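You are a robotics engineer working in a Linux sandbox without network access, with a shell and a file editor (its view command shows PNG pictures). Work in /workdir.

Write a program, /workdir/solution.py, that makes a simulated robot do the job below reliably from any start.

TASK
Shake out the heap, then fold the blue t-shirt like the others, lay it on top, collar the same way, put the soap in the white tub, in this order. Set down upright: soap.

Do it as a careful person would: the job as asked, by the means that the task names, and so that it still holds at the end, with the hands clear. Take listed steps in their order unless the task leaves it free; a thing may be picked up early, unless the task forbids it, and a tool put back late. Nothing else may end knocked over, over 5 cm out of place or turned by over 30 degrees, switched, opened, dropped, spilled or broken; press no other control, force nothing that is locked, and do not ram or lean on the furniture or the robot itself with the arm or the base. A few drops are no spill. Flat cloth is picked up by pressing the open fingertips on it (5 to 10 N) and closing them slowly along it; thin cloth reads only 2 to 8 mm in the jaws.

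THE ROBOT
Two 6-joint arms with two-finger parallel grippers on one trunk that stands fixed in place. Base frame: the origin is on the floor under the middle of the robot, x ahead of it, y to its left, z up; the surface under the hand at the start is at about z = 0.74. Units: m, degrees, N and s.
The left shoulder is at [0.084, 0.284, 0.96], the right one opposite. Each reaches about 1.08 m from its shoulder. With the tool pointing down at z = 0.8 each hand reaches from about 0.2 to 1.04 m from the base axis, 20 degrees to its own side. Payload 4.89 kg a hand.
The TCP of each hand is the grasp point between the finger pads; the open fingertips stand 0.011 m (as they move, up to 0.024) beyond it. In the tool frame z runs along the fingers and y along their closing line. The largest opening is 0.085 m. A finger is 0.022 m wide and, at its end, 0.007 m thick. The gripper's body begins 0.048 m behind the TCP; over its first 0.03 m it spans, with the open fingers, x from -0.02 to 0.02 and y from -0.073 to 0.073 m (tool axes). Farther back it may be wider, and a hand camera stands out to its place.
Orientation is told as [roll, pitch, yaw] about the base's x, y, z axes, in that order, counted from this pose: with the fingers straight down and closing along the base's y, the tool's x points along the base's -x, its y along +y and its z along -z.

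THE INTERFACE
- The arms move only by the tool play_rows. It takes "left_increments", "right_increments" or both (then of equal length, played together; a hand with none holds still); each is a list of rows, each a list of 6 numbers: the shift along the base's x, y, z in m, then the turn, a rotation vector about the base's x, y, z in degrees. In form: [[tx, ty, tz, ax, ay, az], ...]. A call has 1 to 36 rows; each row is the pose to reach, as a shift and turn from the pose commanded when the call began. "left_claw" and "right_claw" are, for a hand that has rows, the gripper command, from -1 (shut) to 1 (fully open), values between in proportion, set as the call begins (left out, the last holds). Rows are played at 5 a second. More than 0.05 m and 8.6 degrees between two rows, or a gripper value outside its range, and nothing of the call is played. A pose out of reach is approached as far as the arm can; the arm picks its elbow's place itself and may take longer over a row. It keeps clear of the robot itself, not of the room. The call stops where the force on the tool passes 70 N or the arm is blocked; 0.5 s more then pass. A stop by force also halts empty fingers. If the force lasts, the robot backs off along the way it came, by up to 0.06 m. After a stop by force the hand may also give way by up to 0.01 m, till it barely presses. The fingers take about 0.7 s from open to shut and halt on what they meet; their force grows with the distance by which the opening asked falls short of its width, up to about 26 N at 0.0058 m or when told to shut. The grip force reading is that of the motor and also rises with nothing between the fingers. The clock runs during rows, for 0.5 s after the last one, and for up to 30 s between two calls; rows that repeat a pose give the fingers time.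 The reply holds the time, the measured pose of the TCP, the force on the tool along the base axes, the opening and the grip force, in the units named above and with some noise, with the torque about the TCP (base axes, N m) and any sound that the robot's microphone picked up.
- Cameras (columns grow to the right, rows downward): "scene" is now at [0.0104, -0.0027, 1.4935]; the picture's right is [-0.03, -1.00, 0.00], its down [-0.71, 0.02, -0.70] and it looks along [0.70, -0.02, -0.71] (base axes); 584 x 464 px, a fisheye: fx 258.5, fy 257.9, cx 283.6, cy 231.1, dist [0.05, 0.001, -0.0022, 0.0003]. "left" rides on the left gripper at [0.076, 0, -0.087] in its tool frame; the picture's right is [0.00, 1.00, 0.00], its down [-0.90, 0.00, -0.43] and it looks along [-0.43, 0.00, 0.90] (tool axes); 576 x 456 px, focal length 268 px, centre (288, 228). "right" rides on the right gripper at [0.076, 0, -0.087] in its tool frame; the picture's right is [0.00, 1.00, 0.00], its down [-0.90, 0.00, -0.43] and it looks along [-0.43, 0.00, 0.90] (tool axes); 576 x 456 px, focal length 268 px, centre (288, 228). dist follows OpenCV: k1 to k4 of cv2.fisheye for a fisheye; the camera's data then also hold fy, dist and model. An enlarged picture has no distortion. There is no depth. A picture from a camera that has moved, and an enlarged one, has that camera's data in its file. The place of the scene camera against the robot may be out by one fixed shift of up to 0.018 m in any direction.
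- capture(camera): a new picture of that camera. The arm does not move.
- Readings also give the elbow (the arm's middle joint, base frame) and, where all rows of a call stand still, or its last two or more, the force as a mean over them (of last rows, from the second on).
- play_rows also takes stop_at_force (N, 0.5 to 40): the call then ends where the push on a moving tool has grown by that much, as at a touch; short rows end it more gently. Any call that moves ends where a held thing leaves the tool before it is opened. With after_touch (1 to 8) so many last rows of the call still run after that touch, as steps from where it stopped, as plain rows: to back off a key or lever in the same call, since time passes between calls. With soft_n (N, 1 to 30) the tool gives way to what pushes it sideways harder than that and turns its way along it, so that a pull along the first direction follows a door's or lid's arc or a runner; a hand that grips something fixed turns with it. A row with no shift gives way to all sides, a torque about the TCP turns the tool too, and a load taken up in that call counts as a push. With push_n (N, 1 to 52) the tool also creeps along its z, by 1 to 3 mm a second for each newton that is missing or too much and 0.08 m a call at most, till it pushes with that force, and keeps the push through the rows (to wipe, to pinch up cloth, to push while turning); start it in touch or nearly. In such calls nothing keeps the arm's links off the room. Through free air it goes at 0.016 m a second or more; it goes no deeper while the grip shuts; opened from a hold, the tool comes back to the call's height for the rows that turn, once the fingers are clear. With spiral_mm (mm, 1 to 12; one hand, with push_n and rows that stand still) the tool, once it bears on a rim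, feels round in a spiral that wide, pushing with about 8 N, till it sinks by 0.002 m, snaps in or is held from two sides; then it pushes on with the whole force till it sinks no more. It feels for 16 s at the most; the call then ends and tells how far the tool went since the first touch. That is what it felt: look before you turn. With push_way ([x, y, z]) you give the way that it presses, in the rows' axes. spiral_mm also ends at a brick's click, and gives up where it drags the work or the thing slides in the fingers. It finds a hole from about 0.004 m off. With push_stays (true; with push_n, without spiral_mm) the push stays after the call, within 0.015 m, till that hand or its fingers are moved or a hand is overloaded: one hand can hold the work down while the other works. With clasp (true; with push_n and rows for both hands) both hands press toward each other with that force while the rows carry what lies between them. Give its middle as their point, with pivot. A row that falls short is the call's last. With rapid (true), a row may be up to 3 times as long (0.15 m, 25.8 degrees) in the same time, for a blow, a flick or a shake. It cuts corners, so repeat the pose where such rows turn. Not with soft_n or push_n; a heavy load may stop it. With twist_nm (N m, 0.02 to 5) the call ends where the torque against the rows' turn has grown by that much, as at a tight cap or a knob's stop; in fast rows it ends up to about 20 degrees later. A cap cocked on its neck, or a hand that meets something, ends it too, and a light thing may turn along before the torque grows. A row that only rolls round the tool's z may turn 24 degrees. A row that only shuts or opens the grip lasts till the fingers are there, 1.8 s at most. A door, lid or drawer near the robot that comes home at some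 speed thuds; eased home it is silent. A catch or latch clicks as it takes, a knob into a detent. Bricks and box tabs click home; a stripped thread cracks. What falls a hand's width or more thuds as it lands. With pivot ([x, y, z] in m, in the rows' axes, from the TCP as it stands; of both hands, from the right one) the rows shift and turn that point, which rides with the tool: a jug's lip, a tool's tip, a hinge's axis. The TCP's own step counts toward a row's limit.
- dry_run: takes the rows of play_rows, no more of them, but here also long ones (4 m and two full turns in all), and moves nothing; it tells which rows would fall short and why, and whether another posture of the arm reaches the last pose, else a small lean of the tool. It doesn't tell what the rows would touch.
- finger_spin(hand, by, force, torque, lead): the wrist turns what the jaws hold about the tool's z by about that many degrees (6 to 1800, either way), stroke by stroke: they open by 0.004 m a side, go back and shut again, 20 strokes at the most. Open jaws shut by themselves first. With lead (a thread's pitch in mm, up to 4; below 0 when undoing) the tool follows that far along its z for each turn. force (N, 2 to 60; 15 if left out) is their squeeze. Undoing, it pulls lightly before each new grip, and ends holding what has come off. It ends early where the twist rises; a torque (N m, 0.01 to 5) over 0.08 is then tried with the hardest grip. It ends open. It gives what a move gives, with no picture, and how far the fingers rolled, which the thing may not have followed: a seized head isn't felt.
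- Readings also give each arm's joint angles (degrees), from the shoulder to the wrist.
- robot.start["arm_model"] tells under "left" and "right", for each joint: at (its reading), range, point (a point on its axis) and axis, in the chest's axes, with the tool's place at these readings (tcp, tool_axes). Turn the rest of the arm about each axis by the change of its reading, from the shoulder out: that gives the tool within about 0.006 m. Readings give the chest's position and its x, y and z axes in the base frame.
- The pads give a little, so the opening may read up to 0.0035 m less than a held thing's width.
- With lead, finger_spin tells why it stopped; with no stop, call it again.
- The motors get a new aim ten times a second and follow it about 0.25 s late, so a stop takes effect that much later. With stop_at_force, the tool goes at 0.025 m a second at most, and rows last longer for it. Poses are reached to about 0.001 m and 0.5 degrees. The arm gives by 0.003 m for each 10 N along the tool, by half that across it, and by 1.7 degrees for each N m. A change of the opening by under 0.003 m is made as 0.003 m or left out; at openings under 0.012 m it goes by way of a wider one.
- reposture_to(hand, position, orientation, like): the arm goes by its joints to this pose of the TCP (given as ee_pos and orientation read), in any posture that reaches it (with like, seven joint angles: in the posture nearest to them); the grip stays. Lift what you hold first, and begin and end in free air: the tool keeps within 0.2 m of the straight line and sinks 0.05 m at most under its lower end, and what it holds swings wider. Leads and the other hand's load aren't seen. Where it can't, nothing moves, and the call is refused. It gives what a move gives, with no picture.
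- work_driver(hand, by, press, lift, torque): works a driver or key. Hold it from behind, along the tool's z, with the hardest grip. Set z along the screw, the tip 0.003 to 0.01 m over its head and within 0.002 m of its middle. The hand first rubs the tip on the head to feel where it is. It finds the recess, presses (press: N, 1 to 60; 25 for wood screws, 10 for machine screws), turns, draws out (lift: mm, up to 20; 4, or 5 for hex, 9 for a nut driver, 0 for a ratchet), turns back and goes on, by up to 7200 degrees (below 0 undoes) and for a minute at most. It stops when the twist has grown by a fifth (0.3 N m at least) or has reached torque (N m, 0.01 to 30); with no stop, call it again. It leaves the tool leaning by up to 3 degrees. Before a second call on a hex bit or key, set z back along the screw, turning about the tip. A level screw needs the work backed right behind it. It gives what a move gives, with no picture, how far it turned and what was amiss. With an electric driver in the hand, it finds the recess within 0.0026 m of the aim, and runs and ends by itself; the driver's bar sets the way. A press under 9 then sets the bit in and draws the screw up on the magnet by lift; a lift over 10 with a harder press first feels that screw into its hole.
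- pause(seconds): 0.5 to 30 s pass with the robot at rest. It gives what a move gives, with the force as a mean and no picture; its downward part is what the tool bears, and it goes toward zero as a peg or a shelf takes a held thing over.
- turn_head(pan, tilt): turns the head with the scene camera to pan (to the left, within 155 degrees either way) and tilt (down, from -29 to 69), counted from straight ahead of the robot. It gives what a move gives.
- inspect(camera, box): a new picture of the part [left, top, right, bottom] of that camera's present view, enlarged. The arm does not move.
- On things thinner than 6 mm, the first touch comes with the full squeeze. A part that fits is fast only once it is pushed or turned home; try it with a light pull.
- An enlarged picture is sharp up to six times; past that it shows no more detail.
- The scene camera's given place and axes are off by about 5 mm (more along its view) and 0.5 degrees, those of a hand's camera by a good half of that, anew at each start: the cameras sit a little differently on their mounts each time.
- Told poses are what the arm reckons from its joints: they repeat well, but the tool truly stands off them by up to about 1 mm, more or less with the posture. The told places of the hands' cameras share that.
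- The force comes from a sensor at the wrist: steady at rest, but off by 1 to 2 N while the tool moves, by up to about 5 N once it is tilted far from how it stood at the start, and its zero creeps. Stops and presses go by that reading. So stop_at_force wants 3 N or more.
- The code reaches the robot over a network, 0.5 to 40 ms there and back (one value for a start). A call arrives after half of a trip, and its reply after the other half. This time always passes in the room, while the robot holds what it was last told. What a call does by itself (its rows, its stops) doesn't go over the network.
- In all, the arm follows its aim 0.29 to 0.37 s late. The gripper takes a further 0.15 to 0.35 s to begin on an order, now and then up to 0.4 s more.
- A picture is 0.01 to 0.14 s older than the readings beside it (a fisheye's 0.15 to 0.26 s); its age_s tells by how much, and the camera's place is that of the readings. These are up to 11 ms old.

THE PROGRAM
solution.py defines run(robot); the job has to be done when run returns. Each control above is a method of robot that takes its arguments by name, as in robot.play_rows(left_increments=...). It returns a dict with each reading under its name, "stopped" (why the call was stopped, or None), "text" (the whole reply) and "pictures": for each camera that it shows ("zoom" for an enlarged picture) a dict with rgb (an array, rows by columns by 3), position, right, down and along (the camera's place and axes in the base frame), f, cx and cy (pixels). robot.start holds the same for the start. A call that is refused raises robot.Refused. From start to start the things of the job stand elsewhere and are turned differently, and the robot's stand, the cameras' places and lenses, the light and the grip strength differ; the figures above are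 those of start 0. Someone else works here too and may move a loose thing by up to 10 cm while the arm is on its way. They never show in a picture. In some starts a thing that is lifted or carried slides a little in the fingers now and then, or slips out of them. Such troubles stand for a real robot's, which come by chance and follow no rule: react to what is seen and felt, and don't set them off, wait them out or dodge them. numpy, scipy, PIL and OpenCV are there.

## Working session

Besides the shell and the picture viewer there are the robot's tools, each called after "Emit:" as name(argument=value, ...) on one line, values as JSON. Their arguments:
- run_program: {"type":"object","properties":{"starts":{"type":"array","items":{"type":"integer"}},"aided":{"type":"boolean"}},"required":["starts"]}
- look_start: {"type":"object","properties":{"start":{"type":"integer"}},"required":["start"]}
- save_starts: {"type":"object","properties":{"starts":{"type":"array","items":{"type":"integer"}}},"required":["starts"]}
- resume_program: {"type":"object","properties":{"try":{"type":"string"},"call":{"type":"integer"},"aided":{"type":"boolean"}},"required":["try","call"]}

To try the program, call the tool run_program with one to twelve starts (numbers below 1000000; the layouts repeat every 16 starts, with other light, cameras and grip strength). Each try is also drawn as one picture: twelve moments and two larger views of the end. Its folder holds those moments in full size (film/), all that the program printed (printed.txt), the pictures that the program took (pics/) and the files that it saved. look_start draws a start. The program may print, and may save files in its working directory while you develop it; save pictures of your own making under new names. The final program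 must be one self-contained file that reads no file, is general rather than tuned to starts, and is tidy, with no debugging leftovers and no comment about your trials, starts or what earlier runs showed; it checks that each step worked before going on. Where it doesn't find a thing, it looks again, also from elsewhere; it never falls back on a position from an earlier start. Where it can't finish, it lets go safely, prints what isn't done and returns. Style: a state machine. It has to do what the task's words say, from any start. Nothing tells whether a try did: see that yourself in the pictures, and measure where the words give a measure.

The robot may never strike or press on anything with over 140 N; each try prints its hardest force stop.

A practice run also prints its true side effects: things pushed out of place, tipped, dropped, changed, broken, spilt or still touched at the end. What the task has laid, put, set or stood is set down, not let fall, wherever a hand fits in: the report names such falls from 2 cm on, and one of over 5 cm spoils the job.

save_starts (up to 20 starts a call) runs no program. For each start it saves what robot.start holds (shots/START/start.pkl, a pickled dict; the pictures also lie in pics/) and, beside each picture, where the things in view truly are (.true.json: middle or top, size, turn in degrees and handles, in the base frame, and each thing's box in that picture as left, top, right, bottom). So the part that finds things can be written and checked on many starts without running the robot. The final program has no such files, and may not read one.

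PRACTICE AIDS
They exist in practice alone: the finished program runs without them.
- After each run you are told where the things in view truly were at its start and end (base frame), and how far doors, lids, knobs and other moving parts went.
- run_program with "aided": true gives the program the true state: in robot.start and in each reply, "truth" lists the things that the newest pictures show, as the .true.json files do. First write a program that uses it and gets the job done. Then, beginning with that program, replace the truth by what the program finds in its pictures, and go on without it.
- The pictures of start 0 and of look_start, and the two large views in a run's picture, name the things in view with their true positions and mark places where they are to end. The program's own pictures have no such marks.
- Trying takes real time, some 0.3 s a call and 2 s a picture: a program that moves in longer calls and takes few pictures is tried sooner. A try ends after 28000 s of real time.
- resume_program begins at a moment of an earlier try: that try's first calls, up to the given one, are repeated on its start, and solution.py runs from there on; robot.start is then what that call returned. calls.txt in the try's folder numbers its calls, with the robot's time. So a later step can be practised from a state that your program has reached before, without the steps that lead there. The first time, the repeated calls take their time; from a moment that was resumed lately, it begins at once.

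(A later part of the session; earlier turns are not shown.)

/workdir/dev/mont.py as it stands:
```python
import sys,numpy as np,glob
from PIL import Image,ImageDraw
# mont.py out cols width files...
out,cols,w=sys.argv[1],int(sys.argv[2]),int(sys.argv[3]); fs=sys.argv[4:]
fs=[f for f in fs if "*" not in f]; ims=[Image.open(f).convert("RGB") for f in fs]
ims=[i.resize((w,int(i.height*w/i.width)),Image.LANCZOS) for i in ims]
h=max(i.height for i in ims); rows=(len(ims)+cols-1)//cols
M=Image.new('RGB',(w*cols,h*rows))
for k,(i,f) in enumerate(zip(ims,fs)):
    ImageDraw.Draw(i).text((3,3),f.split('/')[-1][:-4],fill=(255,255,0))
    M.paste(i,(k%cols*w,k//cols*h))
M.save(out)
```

Emit:
run_program(starts=[32,33,34,35,36,37,38,39,41,43,44,47], aided=true)

```text
start 32: the program ran to its end; ended at 40 s after 26 calls; force stops 0; side effects: none; picture: runs/030_start32/film.png
truly, at the start (base frame, m): blue t-shirt middle [0.615, 0.13, 0.775], its own corners (two of the hem, then the upper outer ends) [[0.534, 0.135, 0.742], [0.61, 0.153, 0.741], [0.632, 0.032, 0.741], [0.554, 0.203, 0.743]], the middle of its top edge [0.706, 0.077, 0.741], 17% lying open; soap middle [0.763, 0.48, 0.772], turned 121.0 degrees; wash tub top [0.56, -0.245, 0.744], turned -102.0 degrees; folded red t-shirt middle [0.514, 0.503, 0.775], turned -87.0 degrees; folded white t-shirt middle [0.524, 0.507, 0.754], turned -88.0 degrees; t-shirt tray middle [0.518, 0.504, 0.746], turned -88.0 degrees; white tub middle [0.56, -0.245, 0.777], turned -102.0 degrees; small dish middle [0.763, 0.48, 0.745], turned 126.0 degrees
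truly, at the end (base frame, m): blue t-shirt middle [0.614, 0.128, 0.775], its own corners (two of the hem, then the upper outer ends) [[0.534, 0.135, 0.742], [0.61, 0.152, 0.741], [0.63, 0.032, 0.741], [0.554, 0.203, 0.743]], the middle of its top edge [0.696, 0.063, 0.749], 16% lying open; soap middle [0.559, -0.253, 0.772], turned 122.0 degrees; wash tub top [0.56, -0.245, 0.744], turned -102.0 degrees; folded red t-shirt middle [0.514, 0.503, 0.775], turned -87.0 degrees

start 33: the program ran to its end; ended at 41 s after 28 calls; force stops 0; side effects: none; picture: runs/030_start33/film.png
truly, at the start (base frame, m): blue t-shirt middle [0.597, 0.06, 0.775], its own corners (two of the hem, then the upper outer ends) [[0.678, 0.055, 0.742], [0.602, 0.037, 0.741], [0.58, 0.158, 0.741], [0.658, -0.013, 0.743]], the middle of its top edge [0.506, 0.113, 0.741], 17% lying open; soap middle [0.771, 0.432, 0.772], turned 93.0 degrees; wash tub top [0.531, -0.328, 0.744], turned -110.0 degrees; folded red t-shirt middle [0.542, 0.426, 0.775], turned -85.0 degrees; white tub middle [0.531, -0.328, 0.777], turned -110.0 degrees; folded white t-shirt middle [0.552, 0.432, 0.754], turned -87.0 degrees; t-shirt tray middle [0.546, 0.427, 0.746], turned -86.0 degrees; small dish middle [0.771, 0.432, 0.745], turned 98.0 degrees
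truly, at the end (base frame, m): blue t-shirt middle [0.597, 0.06, 0.775], its own corners (two of the hem, then the upper outer ends) [[0.678, 0.055, 0.742], [0.602, 0.037, 0.741], [0.58, 0.158, 0.741], [0.658, -0.013, 0.743]], the middle of its top edge [0.506, 0.113, 0.741], 17% lying open; soap middle [0.527, -0.33, 0.772], turned 93.0 degrees; wash tub top [0.531, -0.328, 0.744], turned -110.0 degrees; green shorts middle [0.527, 0.917, 0.777], its own corners (two of the hem, then the upper outer ends) [[0.475, 0.926, 0.745], [0.48, 0.809, 0.745], [0.588, 0.794, 0.747], [0.615, 0.944, 0.747]], the middle of its top edge [0.543, 0.839, 0.745], 18% lying open

start 34: the program ran to its end; ended at 116 s after 92 calls; force stops 0; side effects: none; picture: runs/030_start34/film.png
truly, at the start (base frame, m): blue t-shirt middle [0.697, 0.01, 0.775], its own corners (two of the hem, then the upper outer ends) [[0.778, 0.005, 0.742], [0.702, -0.013, 0.741], [0.68, 0.108, 0.741], [0.758, -0.063, 0.743]], the middle of its top edge [0.606, 0.063, 0.741], 17% lying open; soap middle [0.881, 0.311, 0.772], turned -59.0 degrees; wash tub top [0.641, -0.374, 0.744], turned -101.0 degrees; white tub middle [0.641, -0.374, 0.777], turned -101.0 degrees; folded red t-shirt middle [0.632, 0.371, 0.775], turned -84.0 degrees; folded white t-shirt middle [0.642, 0.378, 0.754], turned -86.0 degrees; t-shirt tray middle [0.636, 0.372, 0.746], turned -85.0 degrees
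truly, at the end (base frame, m): blue t-shirt middle [0.622, 0.006, 0.774], its own corners (two of the hem, then the upper outer ends) [[0.689, 0.003, 0.746], [0.637, -0.015, 0.741], [0.624, 0.108, 0.741], [0.69, -0.071, 0.743]], the middle of its top edge [0.551, 0.068, 0.742], 16% lying open; soap middle [0.707, 0.022, 0.771], turned -58.0 degrees; wash tub top [0.641, -0.374, 0.744], turned -101.0 degrees; green shorts middle [0.627, 0.867, 0.777], its own corners (two of the hem, then the upper outer ends) [[0.575, 0.876, 0.745], [0.58, 0.759, 0.745], [0.688, 0.744, 0.747], [0.715, 0.894, 0.747]], the middle of its top edge [0.643, 0.789, 0.745], 18% lying open

start 35: the program ran to its end; ended at 61 s after 42 calls; force stops 0; side effects: none; picture: runs/030_start35/film.png
truly, at the start (base frame, m): blue t-shirt middle [0.747, 0.11, 0.775], its own corners (two of the hem, then the upper outer ends) [[0.828, 0.105, 0.742], [0.752, 0.087, 0.741], [0.73, 0.208, 0.741], [0.808, 0.037, 0.743]], the middle of its top edge [0.656, 0.163, 0.741], 17% lying open; soap middle [0.932, 0.432, 0.772], turned 0.0 degrees; wash tub top [0.748, -0.309, 0.744], turned -84.0 degrees; folded red t-shirt middle [0.682, 0.527, 0.775], turned -91.0 degrees; folded white t-shirt middle [0.689, 0.528, 0.754], turned -93.0 degrees; t-shirt tray middle [0.686, 0.528, 0.746], turned -92.0 degrees; white tub middle [0.748, -0.309, 0.777], turned -84.0 degrees
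truly, at the end (base frame, m): blue t-shirt middle [0.667, 0.068, 0.772], its own corners (two of the hem, then the upper outer ends) [[0.763, 0.059, 0.746], [0.69, 0.061, 0.741], [0.685, 0.192, 0.741], [0.7, -0.034, 0.741]], the middle of its top edge [0.607, 0.159, 0.742], 18% lying open; soap middle [0.752, -0.31, 0.772], turned -2.0 degrees; wash tub top [0.748, -0.309, 0.744], turned -84.0 degrees

start 36: the program ran to its end; ended at 58 s after 38 calls; force stops 0; side effects: none; picture: runs/030_start36/film.png
truly, at the start (base frame, m): blue t-shirt middle [0.747, 0.01, 0.775], its own corners (two of the hem, then the upper outer ends) [[0.828, 0.006, 0.742], [0.752, -0.013, 0.741], [0.73, 0.108, 0.741], [0.808, -0.063, 0.743]], the middle of its top edge [0.656, 0.063, 0.741], 17% lying open; soap middle [0.943, 0.281, 0.772], turned 53.0 degrees; wash tub top [0.706, -0.359, 0.744], turned -68.0 degrees; white tub middle [0.706, -0.359, 0.777], turned -68.0 degrees; folded red t-shirt middle [0.677, 0.43, 0.775], turned -83.0 degrees; folded white t-shirt middle [0.687, 0.438, 0.754], turned -85.0 degrees; t-shirt tray middle [0.681, 0.432, 0.746], turned -84.0 degrees; small dish middle [0.943, 0.281, 0.745], turned 58.0 degrees
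truly, at the end (base frame, m): blue t-shirt middle [0.695, -0.003, 0.775], its own corners (two of the hem, then the upper outer ends) [[0.762, 0.012, 0.743], [0.711, -0.023, 0.741], [0.677, 0.098, 0.741], [0.774, -0.064, 0.743]], the middle of its top edge [0.611, 0.045, 0.742], 16% lying open; soap middle [0.76, 0.062, 0.768], turned 53.0 degrees; wash tub top [0.706, -0.359, 0.744], turned -68.0 degrees

start 37: the program ran to its end; ended at 103 s after 85 calls; force stops 0; side effects: none; picture: runs/030_start37/film.png
truly, at the start (base frame, m): blue t-shirt middle [0.715, -0.02, 0.775], its own corners (two of the hem, then the upper outer ends) [[0.634, -0.015, 0.742], [0.71, 0.003, 0.741], [0.732, -0.118, 0.741], [0.654, 0.053, 0.743]], the middle of its top edge [0.806, -0.072, 0.741], 17% lying open; soap middle [0.887, 0.316, 0.772], turned 84.0 degrees; wash tub top [0.636, -0.45, 0.744], turned -80.0 degrees; folded red t-shirt middle [0.628, 0.388, 0.775], turned -80.0 degrees; white tub middle [0.636, -0.45, 0.777], turned -80.0 degrees; folded white t-shirt middle [0.638, 0.398, 0.754], turned -82.0 degrees; t-shirt tray middle [0.632, 0.39, 0.746], turned -81.0 degrees
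truly, at the end (base frame, m): blue t-shirt middle [0.623, -0.014, 0.772], its own corners (two of the hem, then the upper outer ends) [[0.554, 0.003, 0.742], [0.629, 0.008, 0.742], [0.635, -0.114, 0.741], [0.585, 0.071, 0.743]], the middle of its top edge [0.708, -0.082, 0.743], 17% lying open; soap middle [0.638, -0.433, 0.768], turned 87.0 degrees; wash tub top [0.237, -0.818, 0.004], turned -69.0 degrees; green shorts middle [0.626, 0.818, 0.777], its own corners (two of the hem, then the upper outer ends) [[0.574, 0.827, 0.745], [0.579, 0.709, 0.745], [0.688, 0.695, 0.747], [0.714, 0.844, 0.747]], the middle of its top edge [0.643, 0.74, 0.745], 18% lying open; red tub middle [0.626, 0.808, 0.777], turned -90.0 degrees

start 38: the program ran to its end; ended at 41 s after 28 calls; force stops 0; side effects: none; picture: runs/030_start38/film.png
truly, at the start (base frame, m): blue t-shirt middle [0.647, 0.11, 0.775], its own corners (two of the hem, then the upper outer ends) [[0.728, 0.105, 0.742], [0.652, 0.087, 0.741], [0.63, 0.208, 0.741], [0.708, 0.037, 0.743]], the middle of its top edge [0.556, 0.163, 0.741], 17% lying open; soap middle [0.813, 0.352, 0.772], turned 90.0 degrees; wash tub top [0.571, -0.243, 0.744], turned -73.0 degrees; folded red t-shirt middle [0.576, 0.508, 0.775], turned -83.0 degrees; folded white t-shirt middle [0.586, 0.516, 0.754], turned -85.0 degrees; t-shirt tray middle [0.58, 0.509, 0.746], turned -84.0 degrees; white tub middle [0.571, -0.243, 0.777], turned -73.0 degrees; small dish middle [0.813, 0.352, 0.745], turned 95.0 degrees
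truly, at the end (base frame, m): blue t-shirt middle [0.647, 0.11, 0.775], its own corners (two of the hem, then the upper outer ends) [[0.728, 0.105, 0.742], [0.652, 0.087, 0.741], [0.63, 0.208, 0.741], [0.708, 0.037, 0.743]], the middle of its top edge [0.556, 0.163, 0.741], 17% lying open; soap middle [0.57, -0.246, 0.772], turned 89.0 degrees; wash tub top [0.571, -0.243, 0.744], turned -73.0 degrees; folded red t-shirt middle [0.576, 0.508, 0.775], turned -83.0 degrees

start 39: the program ran to its end; ended at 38 s after 26 calls; force stops 0; side effects: none; picture: runs/030_start39/film.png
truly, at the start (base frame, m): blue t-shirt middle [0.615, 0.18, 0.775], its own corners (two of the hem, then the upper outer ends) [[0.534, 0.185, 0.742], [0.61, 0.203, 0.741], [0.632, 0.082, 0.741], [0.554, 0.253, 0.743]], the middle of its top edge [0.706, 0.127, 0.741], 17% lying open; soap middle [0.783, 0.413, 0.772], turned 127.0 degrees; wash tub top [0.576, -0.235, 0.744], turned -109.0 degrees; white tub middle [0.576, -0.235, 0.777], turned -109.0 degrees; folded red t-shirt middle [0.523, 0.544, 0.775], turned -87.0 degrees; folded white t-shirt middle [0.532, 0.549, 0.754], turned -88.0 degrees; t-shirt tray middle [0.527, 0.545, 0.746], turned -88.0 degrees; small dish middle [0.783, 0.413, 0.745], turned 132.0 degrees
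truly, at the end (base frame, m): blue t-shirt middle [0.615, 0.18, 0.775], its own corners (two of the hem, then the upper outer ends) [[0.534, 0.185, 0.742], [0.61, 0.203, 0.741], [0.632, 0.082, 0.741], [0.554, 0.253, 0.743]], the middle of its top edge [0.706, 0.127, 0.741], 17% lying open; soap middle [0.577, -0.23, 0.772], turned 128.0 degrees; wash tub top [0.576, -0.235, 0.744], turned -109.0 degrees; folded red t-shirt middle [0.523, 0.544, 0.775], turned -87.0 degrees; folded white t-shirt middle [0.532, 0.549, 0.754], turned -88.0 degrees

start 41: the program ran to its end; ended at 41 s after 28 calls; force stops 0; side effects: none; picture: runs/030_start41/film.png
truly, at the start (base frame, m): blue t-shirt middle [0.697, 0.06, 0.775], its own corners (two of the hem, then the upper outer ends) [[0.778, 0.055, 0.742], [0.702, 0.037, 0.741], [0.68, 0.158, 0.741], [0.758, -0.013, 0.743]], the middle of its top edge [0.606, 0.113, 0.741], 17% lying open; soap middle [0.881, 0.373, 0.772], turned -109.0 degrees; wash tub top [0.604, -0.302, 0.744], turned -81.0 degrees; folded red t-shirt middle [0.628, 0.426, 0.775], turned -93.0 degrees; white tub middle [0.604, -0.302, 0.777], turned -81.0 degrees; folded white t-shirt middle [0.634, 0.425, 0.754], turned -94.0 degrees; t-shirt tray middle [0.632, 0.426, 0.746], turned -94.0 degrees; small dish middle [0.881, 0.373, 0.745], turned -104.0 degrees
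truly, at the end (base frame, m): blue t-shirt middle [0.697, 0.06, 0.775], its own corners (two of the hem, then the upper outer ends) [[0.778, 0.055, 0.742], [0.702, 0.037, 0.741], [0.68, 0.158, 0.741], [0.758, -0.013, 0.743]], the middle of its top edge [0.606, 0.113, 0.741], 17% lying open; soap middle [0.597, -0.305, 0.772], turned -108.0 degrees; wash tub top [0.604, -0.302, 0.744], turned -81.0 degrees

start 43: the program ran to its end; ended at 58 s after 45 calls; force stops 0; side effects: none; picture: runs/030_start43/film.png
truly, at the start (base frame, m): blue t-shirt middle [0.615, 0.18, 0.775], its own corners (two of the hem, then the upper outer ends) [[0.534, 0.185, 0.742], [0.61, 0.203, 0.741], [0.632, 0.082, 0.741], [0.554, 0.253, 0.743]], the middle of its top edge [0.706, 0.127, 0.741], 17% lying open; soap middle [0.781, 0.559, 0.772], turned 149.0 degrees; wash tub top [0.541, -0.208, 0.744], turned -74.0 degrees; white tub middle [0.541, -0.208, 0.777], turned -74.0 degrees; folded red t-shirt middle [0.535, 0.6, 0.775], turned -91.0 degrees; folded white t-shirt middle [0.542, 0.601, 0.754], turned -93.0 degrees; t-shirt tray middle [0.54, 0.601, 0.746], turned -92.0 degrees; small dish middle [0.781, 0.559, 0.745], turned 154.0 degrees
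truly, at the end (base frame, m): blue t-shirt middle [0.614, 0.178, 0.775], its own corners (two of the hem, then the upper outer ends) [[0.534, 0.185, 0.742], [0.61, 0.202, 0.741], [0.63, 0.082, 0.741], [0.554, 0.253, 0.743]], the middle of its top edge [0.703, 0.117, 0.746], 16% lying open; soap middle [0.532, -0.214, 0.772], turned 150.0 degrees; wash tub top [0.541, -0.208, 0.744], turned -74.0 degrees; folded red t-shirt middle [0.535, 0.6, 0.775], turned -91.0 degrees; folded white t-shirt middle [0.542, 0.601, 0.754], turned -93.0 degrees; t-shirt tray middle [0.54, 0.601, 0.746], turned -92.0 degrees

start 44: the program ran to its end; ended at 146 s after 126 calls; force stops 0; side effects: none; picture: runs/030_start44/film.png
truly, at the start (base frame, m): blue t-shirt middle [0.765, 0.13, 0.775], its own corners (two of the hem, then the upper outer ends) [[0.684, 0.135, 0.742], [0.76, 0.153, 0.741], [0.782, 0.032, 0.741], [0.704, 0.203, 0.743]], the middle of its top edge [0.856, 0.077, 0.741], 17% lying open; soap middle [0.901, 0.401, 0.772], turned 85.0 degrees; wash tub top [0.731, -0.302, 0.744], turned -83.0 degrees; white tub middle [0.731, -0.302, 0.777], turned -83.0 degrees; folded red t-shirt middle [0.672, 0.564, 0.775], turned -84.0 degrees; folded white t-shirt middle [0.682, 0.571, 0.754], turned -86.0 degrees; t-shirt tray middle [0.676, 0.565, 0.746], turned -85.0 degrees
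truly, at the end (base frame, m): blue t-shirt middle [0.665, 0.14, 0.773], its own corners (two of the hem, then the upper outer ends) [[0.599, 0.159, 0.741], [0.675, 0.16, 0.742], [0.676, 0.039, 0.741], [0.633, 0.224, 0.743]], the middle of its top edge [0.757, 0.085, 0.746], 17% lying open; soap middle [0.791, 0.123, 0.755], turned 86.0 degrees; wash tub top [0.731, -0.302, 0.744], turned -83.0 degrees

start 47: the program ran to its end; ended at 143 s after 126 calls; force stops 0; side effects: none; picture: runs/030_start47/film.png
truly, at the start (base frame, m): blue t-shirt middle [0.747, 0.01, 0.775], its own corners (two of the hem, then the upper outer ends) [[0.828, 0.005, 0.742], [0.752, -0.013, 0.741], [0.73, 0.108, 0.741], [0.808, -0.063, 0.743]], the middle of its top edge [0.656, 0.063, 0.741], 17% lying open; soap middle [0.926, 0.257, 0.772], turned 105.0 degrees; wash tub top [0.689, -0.361, 0.744], turned -88.0 degrees; white tub middle [0.689, -0.361, 0.777], turned -88.0 degrees; folded red t-shirt middle [0.681, 0.444, 0.775], turned -95.0 degrees; folded white t-shirt middle [0.688, 0.441, 0.754], turned -97.0 degrees; t-shirt tray middle [0.685, 0.445, 0.746], turned -96.0 degrees; small dish middle [0.926, 0.257, 0.745], turned 110.0 degrees
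truly, at the end (base frame, m): blue t-shirt middle [0.676, 0.007, 0.772], its own corners (two of the hem, then the upper outer ends) [[0.765, 0.003, 0.742], [0.693, -0.014, 0.741], [0.686, 0.109, 0.741], [0.741, -0.074, 0.743]], the middle of its top edge [0.614, 0.075, 0.742], 16% lying open; soap middle [0.792, 0.037, 0.755], turned 106.0 degrees; wash tub top [0.689, -0.361, 0.744], turned -88.0 degrees
```

```bash
cd /workdir/runs; cut -c1-220 030_start37/log.txt | head -80; for s in 43 36; do echo; echo == $s; cut -c1-200 030_start$s/log.txt | grep -v '^  #' ; done
```

```text
STATE survey  t0 real 0 call 0
  #1 t2 l(0.480 0.700 0.400|-90 0 0) F0,-0,0 o85.1 r(0.480 -0.700 0.400|90 -0 0) F0,0,0 o85.1
  find_tub (array([ 0.637, -0.438]), -82) eye [0.01 0.   0.75]
  #4 t6 l(0.729 0.391 0.459|-90 -0 -0) F0,0,0 o85.1 r(0.638 -0.418 0.420|90 0 0) F0,-0,-0 o85.1
  find_soap (array([0.89 , 0.316]), 87) eye [0.73 0.47 0.57] None
STATE check_soap  t6 real 9 call 6
  #7 t8 l(0.480 0.701 0.401|-90 0 -0) F0,0,0 o85.1 r(0.638 -0.418 0.420|90 0 0) F0,-0,-0 o85.1
  find_tub None eye [ 0.64 -0.5   0.53]
  #9 t10 l(0.480 0.700 0.400|-90 0 -0) F0,0,0 o85.1 r(0.479 -0.700 0.400|90 0 -0) F0,0,0 o85.1
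  find_tub (array([ 0.638, -0.439]), -82) eye [0.01 0.   0.75]
  #12 t14 l(0.789 0.296 0.280|-90 -0 0) F0,0,-0 o85.1 r(0.479 -0.701 0.400|90 0 -0) F0,1,0 o85.1
  find_soap (array([0.888, 0.318]), 85) eye [0.79 0.37 0.39] None
STATE move_soap  t14 real 19 call 13
  #14 t18 l(0.889 0.318 0.118|85 0 0) F0,0,0 o70.4 r(0.480 -0.700 0.400|90 -0 -0) F0,-0,-0 o70.4
  find_soap (array([0.884, 0.315]), 85) eye [0.88 0.24 0.23] None
  #16 t20 l(0.888 0.318 0.017|85 -0 -0) F0,0,0 o70.4
  #17 t21 l(0.888 0.318 0.017|85 -0 -0) F0,0,1 o30.1
  #18 t23 l(0.888 0.318 0.036|85 -0 -0) F0,-0,-2 o30.1
  #19 t27 l(0.704 -0.011 0.035|85 -0 -0) F0,0,-1 o30.1
  #20 t29 l(0.705 -0.011 0.019|85 -0 -0) F0,0,1 o30.1 stopped in row 7 (left hand): the force on the tool changed by as much as was asked; the commanded pose now lies on the row's line, as far along as the tool got
  #21 t30 l(0.705 -0.011 0.018|85 -0 -0) F0,0,0 o55.3
  #22 t32 l(0.705 -0.010 0.118|85 -0 -0) F-0,0,-1 o55.3
STATE check_soap  t32 real 78 call 22
  #23 t36 l(0.479 0.700 0.400|-90 -0 -0) F-0,0,-0 o85.1 r(0.637 -0.418 0.420|90 -0 -0) F0,0,-0 o85.1
  find_tub None eye [ 0.64 -0.49  0.53]
  #25 t38 l(0.480 0.700 0.400|-90 0 -0) F-0,0,0 o85.1 r(0.479 -0.701 0.400|90 0 0) F0,-0,0 o85.1
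  find_tub (array([ 0.638, -0.438]), -82) eye [0.01 0.   0.75]
  #28 t41 l(0.603 -0.031 0.280|-90 -0 0) F-0,0,0 o85.1 r(0.481 -0.700 0.400|90 -0 -0) F0,-0,0 o85.1
  find_soap (array([ 0.715, -0.012]), 87) eye [0.6  0.05 0.39] None
STATE move_soap  t41 real 90 call 29
  #30 t45 l(0.480 0.700 0.399|-90 0 0) F0,0,-0 o70.4 r(0.715 -0.012 0.118|87 -0 0) F0,0,-0 o70.4
  find_soap (array([ 0.72 , -0.018]), 85) eye [ 0.71 -0.09  0.23] None
  #32 t47 r(0.716 -0.012 0.018|87 -0 0) F0,-0,1 o70.4
  #33 t49 r(0.716 -0.012 0.019|87 -0 0) F0,-0,1 o30.1
  #34 t50 r(0.716 -0.012 0.036|87 -0 0) F0,0,-2 o30.1
  #35 t54 r(0.638 -0.439 0.109|87 -0 -0) F0,0,-2 o30.1
  find_tub None eye [ 0.63 -0.52  0.22]
  #37 t56 r(0.638 -0.437 0.036|87 0 -0) F1,1,5 o30.1 heard: thud
  #38 t57 r(0.638 -0.438 0.035|87 0 -0) F0,0,-2 o30.1 stopped in row 2 (right hand): the force on the tool changed by as much as was asked; the commanded pose now lies on the row's line, as far along as the tool got
  #39 t58 r(0.637 -0.437 0.036|87 0 0) F0,0,0 o55.3
  #40 t60 r(0.637 -0.437 0.136|87 0 0) F-0,-0,-1 o55.3
STATE check_soap  t60 real 135 call 40
  #41 t63 l(0.480 0.700 0.400|-90 0 0) F-0,0,-0 o85.1 r(0.637 -0.419 0.420|90 -0 0) F0,0,-0 o85.1
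  find_tub None eye [ 0.64 -0.5   0.53]
  #43 t65 l(0.480 0.700 0.401|-90 0 -0) F-0,-0,0 o85.1 r(0.481 -0.700 0.400|90 0 -0) F-0,0,-0 o85.1
  find_tub None eye [0.01 0.   0.75]
  find_tub None eye [0.01 0.04 0.76]
  find_tub None eye [ 0.01 -0.04  0.76]
  find_tub None eye [ 0.02 -0.    0.78]
check_soap: the white tub is not in view
STATE check_soap  t70 real 147 call 51
  #52 t73 l(0.480 0.700 0.400|-90 -0 0) F-0,0,-0 o85.1 r(0.637 -0.417 0.421|90 -0 -0) F0,0,-0 o85.1
  find_tub None eye [ 0.64 -0.49  0.53]
  #54 t75 l(0.480 0.700 0.399|-90 0 0) F0,0,-0 o85.1 r(0.480 -0.700 0.399|90 -0 0) F0,0,-1 o85.1
  find_tub None eye [ 0.01 -0.    0.75]
  find_tub None eye [0.01 0.04 0.76]
  find_tub None eye [ 0.01 -0.04  0.76]
  find_tub None eye [ 0.02 -0.    0.78]
check_soap: the white tub is not in view
STATE check_soap  t81 real 158 call 62
  #63 t83 l(0.480 0.700 0.401|-90 -0 0) F0,0,0 o85.1 r(0.638 -0.418 0.421|90 -0 -0) F0,-0,0 o85.1
  find_tub None eye [ 0.64 -0.49  0.53]
  #65 t85 l(0.481 0.700 0.400|-90 0 0) F-0,0,0 o85.1 r(0.480 -0.701 0.400|90 0 0) F-0,0,0 o85.1
  find_tub None eye [0.01 0.   0.75]
  find_tub None eye [0.01 0.04 0.76]
  find_tub None eye [ 0.01 -0.04  0.76]
  find_tub None eye [ 0.02 -0.    0.78]
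check_soap: the white tub is not in view
STATE check_soap  t91 real 170 call 73
  #74 t93 l(0.479 0.700 0.400|-90 0 -0) F-0,0,-0 o85.1 r(0.637 -0.417 0.420|90 -0 0) F0,0,-0 o85.1
  find_tub None eye [ 0.64 -0.49  0.53]
  #76 t95 l(0.480 0.700 0.400|-90 0 -0) F-0,-0,-0 o85.1 r(0.480 -0.701 0.400|90 -0 0) F0,-0,-1 o85.1
  find_tub None eye [ 0.01 -0.    0.75]
  find_tub None eye [0.01 0.04 0.76]
  find_tub None eye [ 0.01 -0.04  0.76]
  find_tub None eye [0.02 0.   0.78]
check_soap: the white tub is not in view
  #85 t103 l(0.480 0.700 0.400|-90 -0 0) F-0,0,0 o85.1 r(0.480 -0.701 0.400|90 -0 -0) F-0,0,-0 o85.1
Not done: shake out the heap, fold the shirt, lay it on the pile, put the soap in the tub
END real 185

== 43
STATE survey  t0 real 0 call 0
  find_tub (array([ 0.528, -0.211]), -74) eye [ 0.01 -0.    0.75]
  find_soap (array([0.776, 0.559]), -31) eye [0.61 0.66 0.57] None
STATE check_soap  t6 real 8 call 6
  find_tub None eye [ 0.53 -0.27  0.53]
  find_tub (array([ 0.527, -0.212]), -74) eye [ 0.01 -0.    0.75]
  find_soap (array([0.776, 0.558]), -30) eye [0.67 0.61 0.39] None
STATE move_soap  t13 real 17 call 13
  find_soap (array([0.78 , 0.554]), -31) eye [0.71 0.6  0.23] None
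  find_tub None eye [ 0.46 -0.17  0.22]
STATE check_soap  t34 real 58 call 24
  find_tub None eye [ 0.53 -0.27  0.53]
  find_tub (array([ 0.527, -0.211]), -74) eye [ 0.01 -0.    0.75]
  find_soap None eye [ 0.43 -0.27  0.39] None
  find_soap None eye [ 0.53 -0.15  0.39] None
  find_soap (array([ 0.534, -0.216]), -29) eye [ 0.45 -0.28  0.39] None
END real 83

== 36
STATE survey  t0 real 0 call 0
  find_tub (array([ 0.71 , -0.358]), -68) eye [ 0.01 -0.    0.75]
  find_soap (array([0.946, 0.282]), 53) eye [0.76 0.5  0.57] None
STATE check_soap  t6 real 9 call 6
  find_tub (array([ 0.701, -0.363]), -68) eye [ 0.71 -0.42  0.53]
  find_soap (array([0.946, 0.281]), 53) eye [0.84 0.34 0.39] None
STATE move_soap  t11 real 14 call 10
  find_soap (array([0.941, 0.281]), 53) eye [0.9  0.22 0.23] None
STATE check_soap  t26 real 54 call 19
  find_tub (array([ 0.701, -0.363]), -68) eye [ 0.7  -0.42  0.53]
  find_soap (array([0.762, 0.065]), 54) eye [0.65 0.1  0.39] None
STATE move_soap  t32 real 61 call 23
  find_soap (array([0.773, 0.081]), 54) eye [0.72 0.   0.23] None
move_soap: the soap is no longer where it was
STATE check_soap  t36 real 66 call 25
  find_tub (array([ 0.7  , -0.363]), -68) eye [ 0.7  -0.42  0.53]
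  find_soap (array([0.762, 0.064]), 55) eye [0.66 0.12 0.39] None
STATE move_soap  t41 real 73 call 29
  find_soap (array([0.773, 0.081]), 55) eye [0.72 0.   0.23] None
move_soap: the soap is no longer where it was
STATE check_soap  t45 real 76 call 31
  find_tub (array([ 0.701, -0.363]), -68) eye [ 0.7  -0.42  0.53]
  find_soap (array([0.762, 0.064]), 54) eye [0.66 0.12 0.39] None
STATE move_soap  t51 real 83 call 35
  find_soap (array([0.773, 0.081]), 54) eye [0.72 0.   0.23] None
move_soap: the soap is no longer where it was
Not done: shake out the heap, fold the shirt, lay it on the pile, put the soap in the tub
END real 89
```

View /workdir/runs/030_start37/film.png

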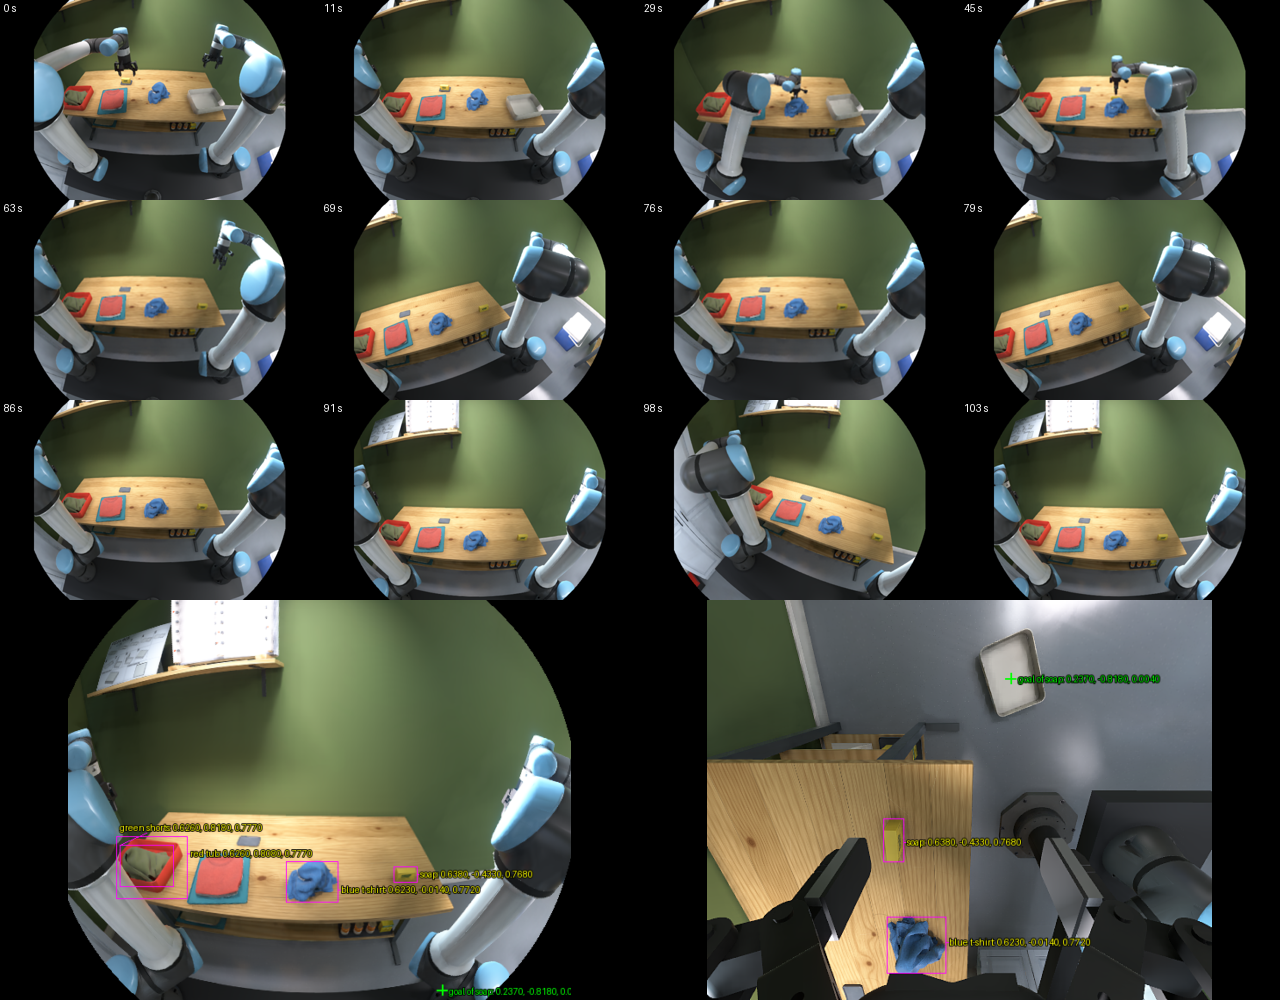

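```bash
cd /workdir/runs; ls 030_start37 030_start37/pics | tr '\n' ' '; python3 ../dev/mont.py /workdir/dev/v/m.png 4 450 $(ls 030_start37/pics/*right.png | head -6) $(ls 030_start37/t*.png | sed -n 2p) $(ls 030_start43/t*.png | sed -n 2p)
```

```text
030_start37: calls.txt film film.png log.txt pics printed.txt s02.png s05.png s06.png s09.png s10.png solution.py t01.png t03.png t04.png t07.png t08.png t11.png t12.png t13.png t14.png t15.png t16.png t17.png t18.png t19.png t20.png t21.png t22.png t23.png t24.png t25.png t26.png t27.png t28.png t29.png t30.png t31.png  030_start37/pics: 000_left.json 000_left.png 000_right.json 000_right.png 000_scene.json 000_scene.png 003_scene.json 003_scene.png 005_left.json 005_left.png 006_zoom.json 006_zoom.png 008_right.json 008_right.png 012_scene.json 012_scene.png 014_left.json 014_left.png 017_left.json 017_left.png 029_right.json 029_right.png 032_scene.json 032_scene.png 034_left.json 034_left.png 037_right.json 037_right.png 043_right.json 043_right.png 051_right.json 051_right.png 054_scene.json 054_scene.png 056_scene.json 056_scene.png 058_scene.json 058_scene.png 060_scene.json 060_scene.png 062_right.json 062_right.png 066_scene.json 066_scene.png 068_scene.json 068_scene.png 070_scene.json 070_scene.png 072_scene.json 072_scene.png 074_right.json 074_right.png 078_scene.json 078_scene.png 080_scene.json 080_scene.png 082_scene.json 082_scene.png 084_scene.json 084_scene.png 086_right.json 086_right.png 090_scene.json 090_scene.png 092_scene.json 092_scene.png 094_scene.json 094_scene.png 096_scene.json 096_scene.png 
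```

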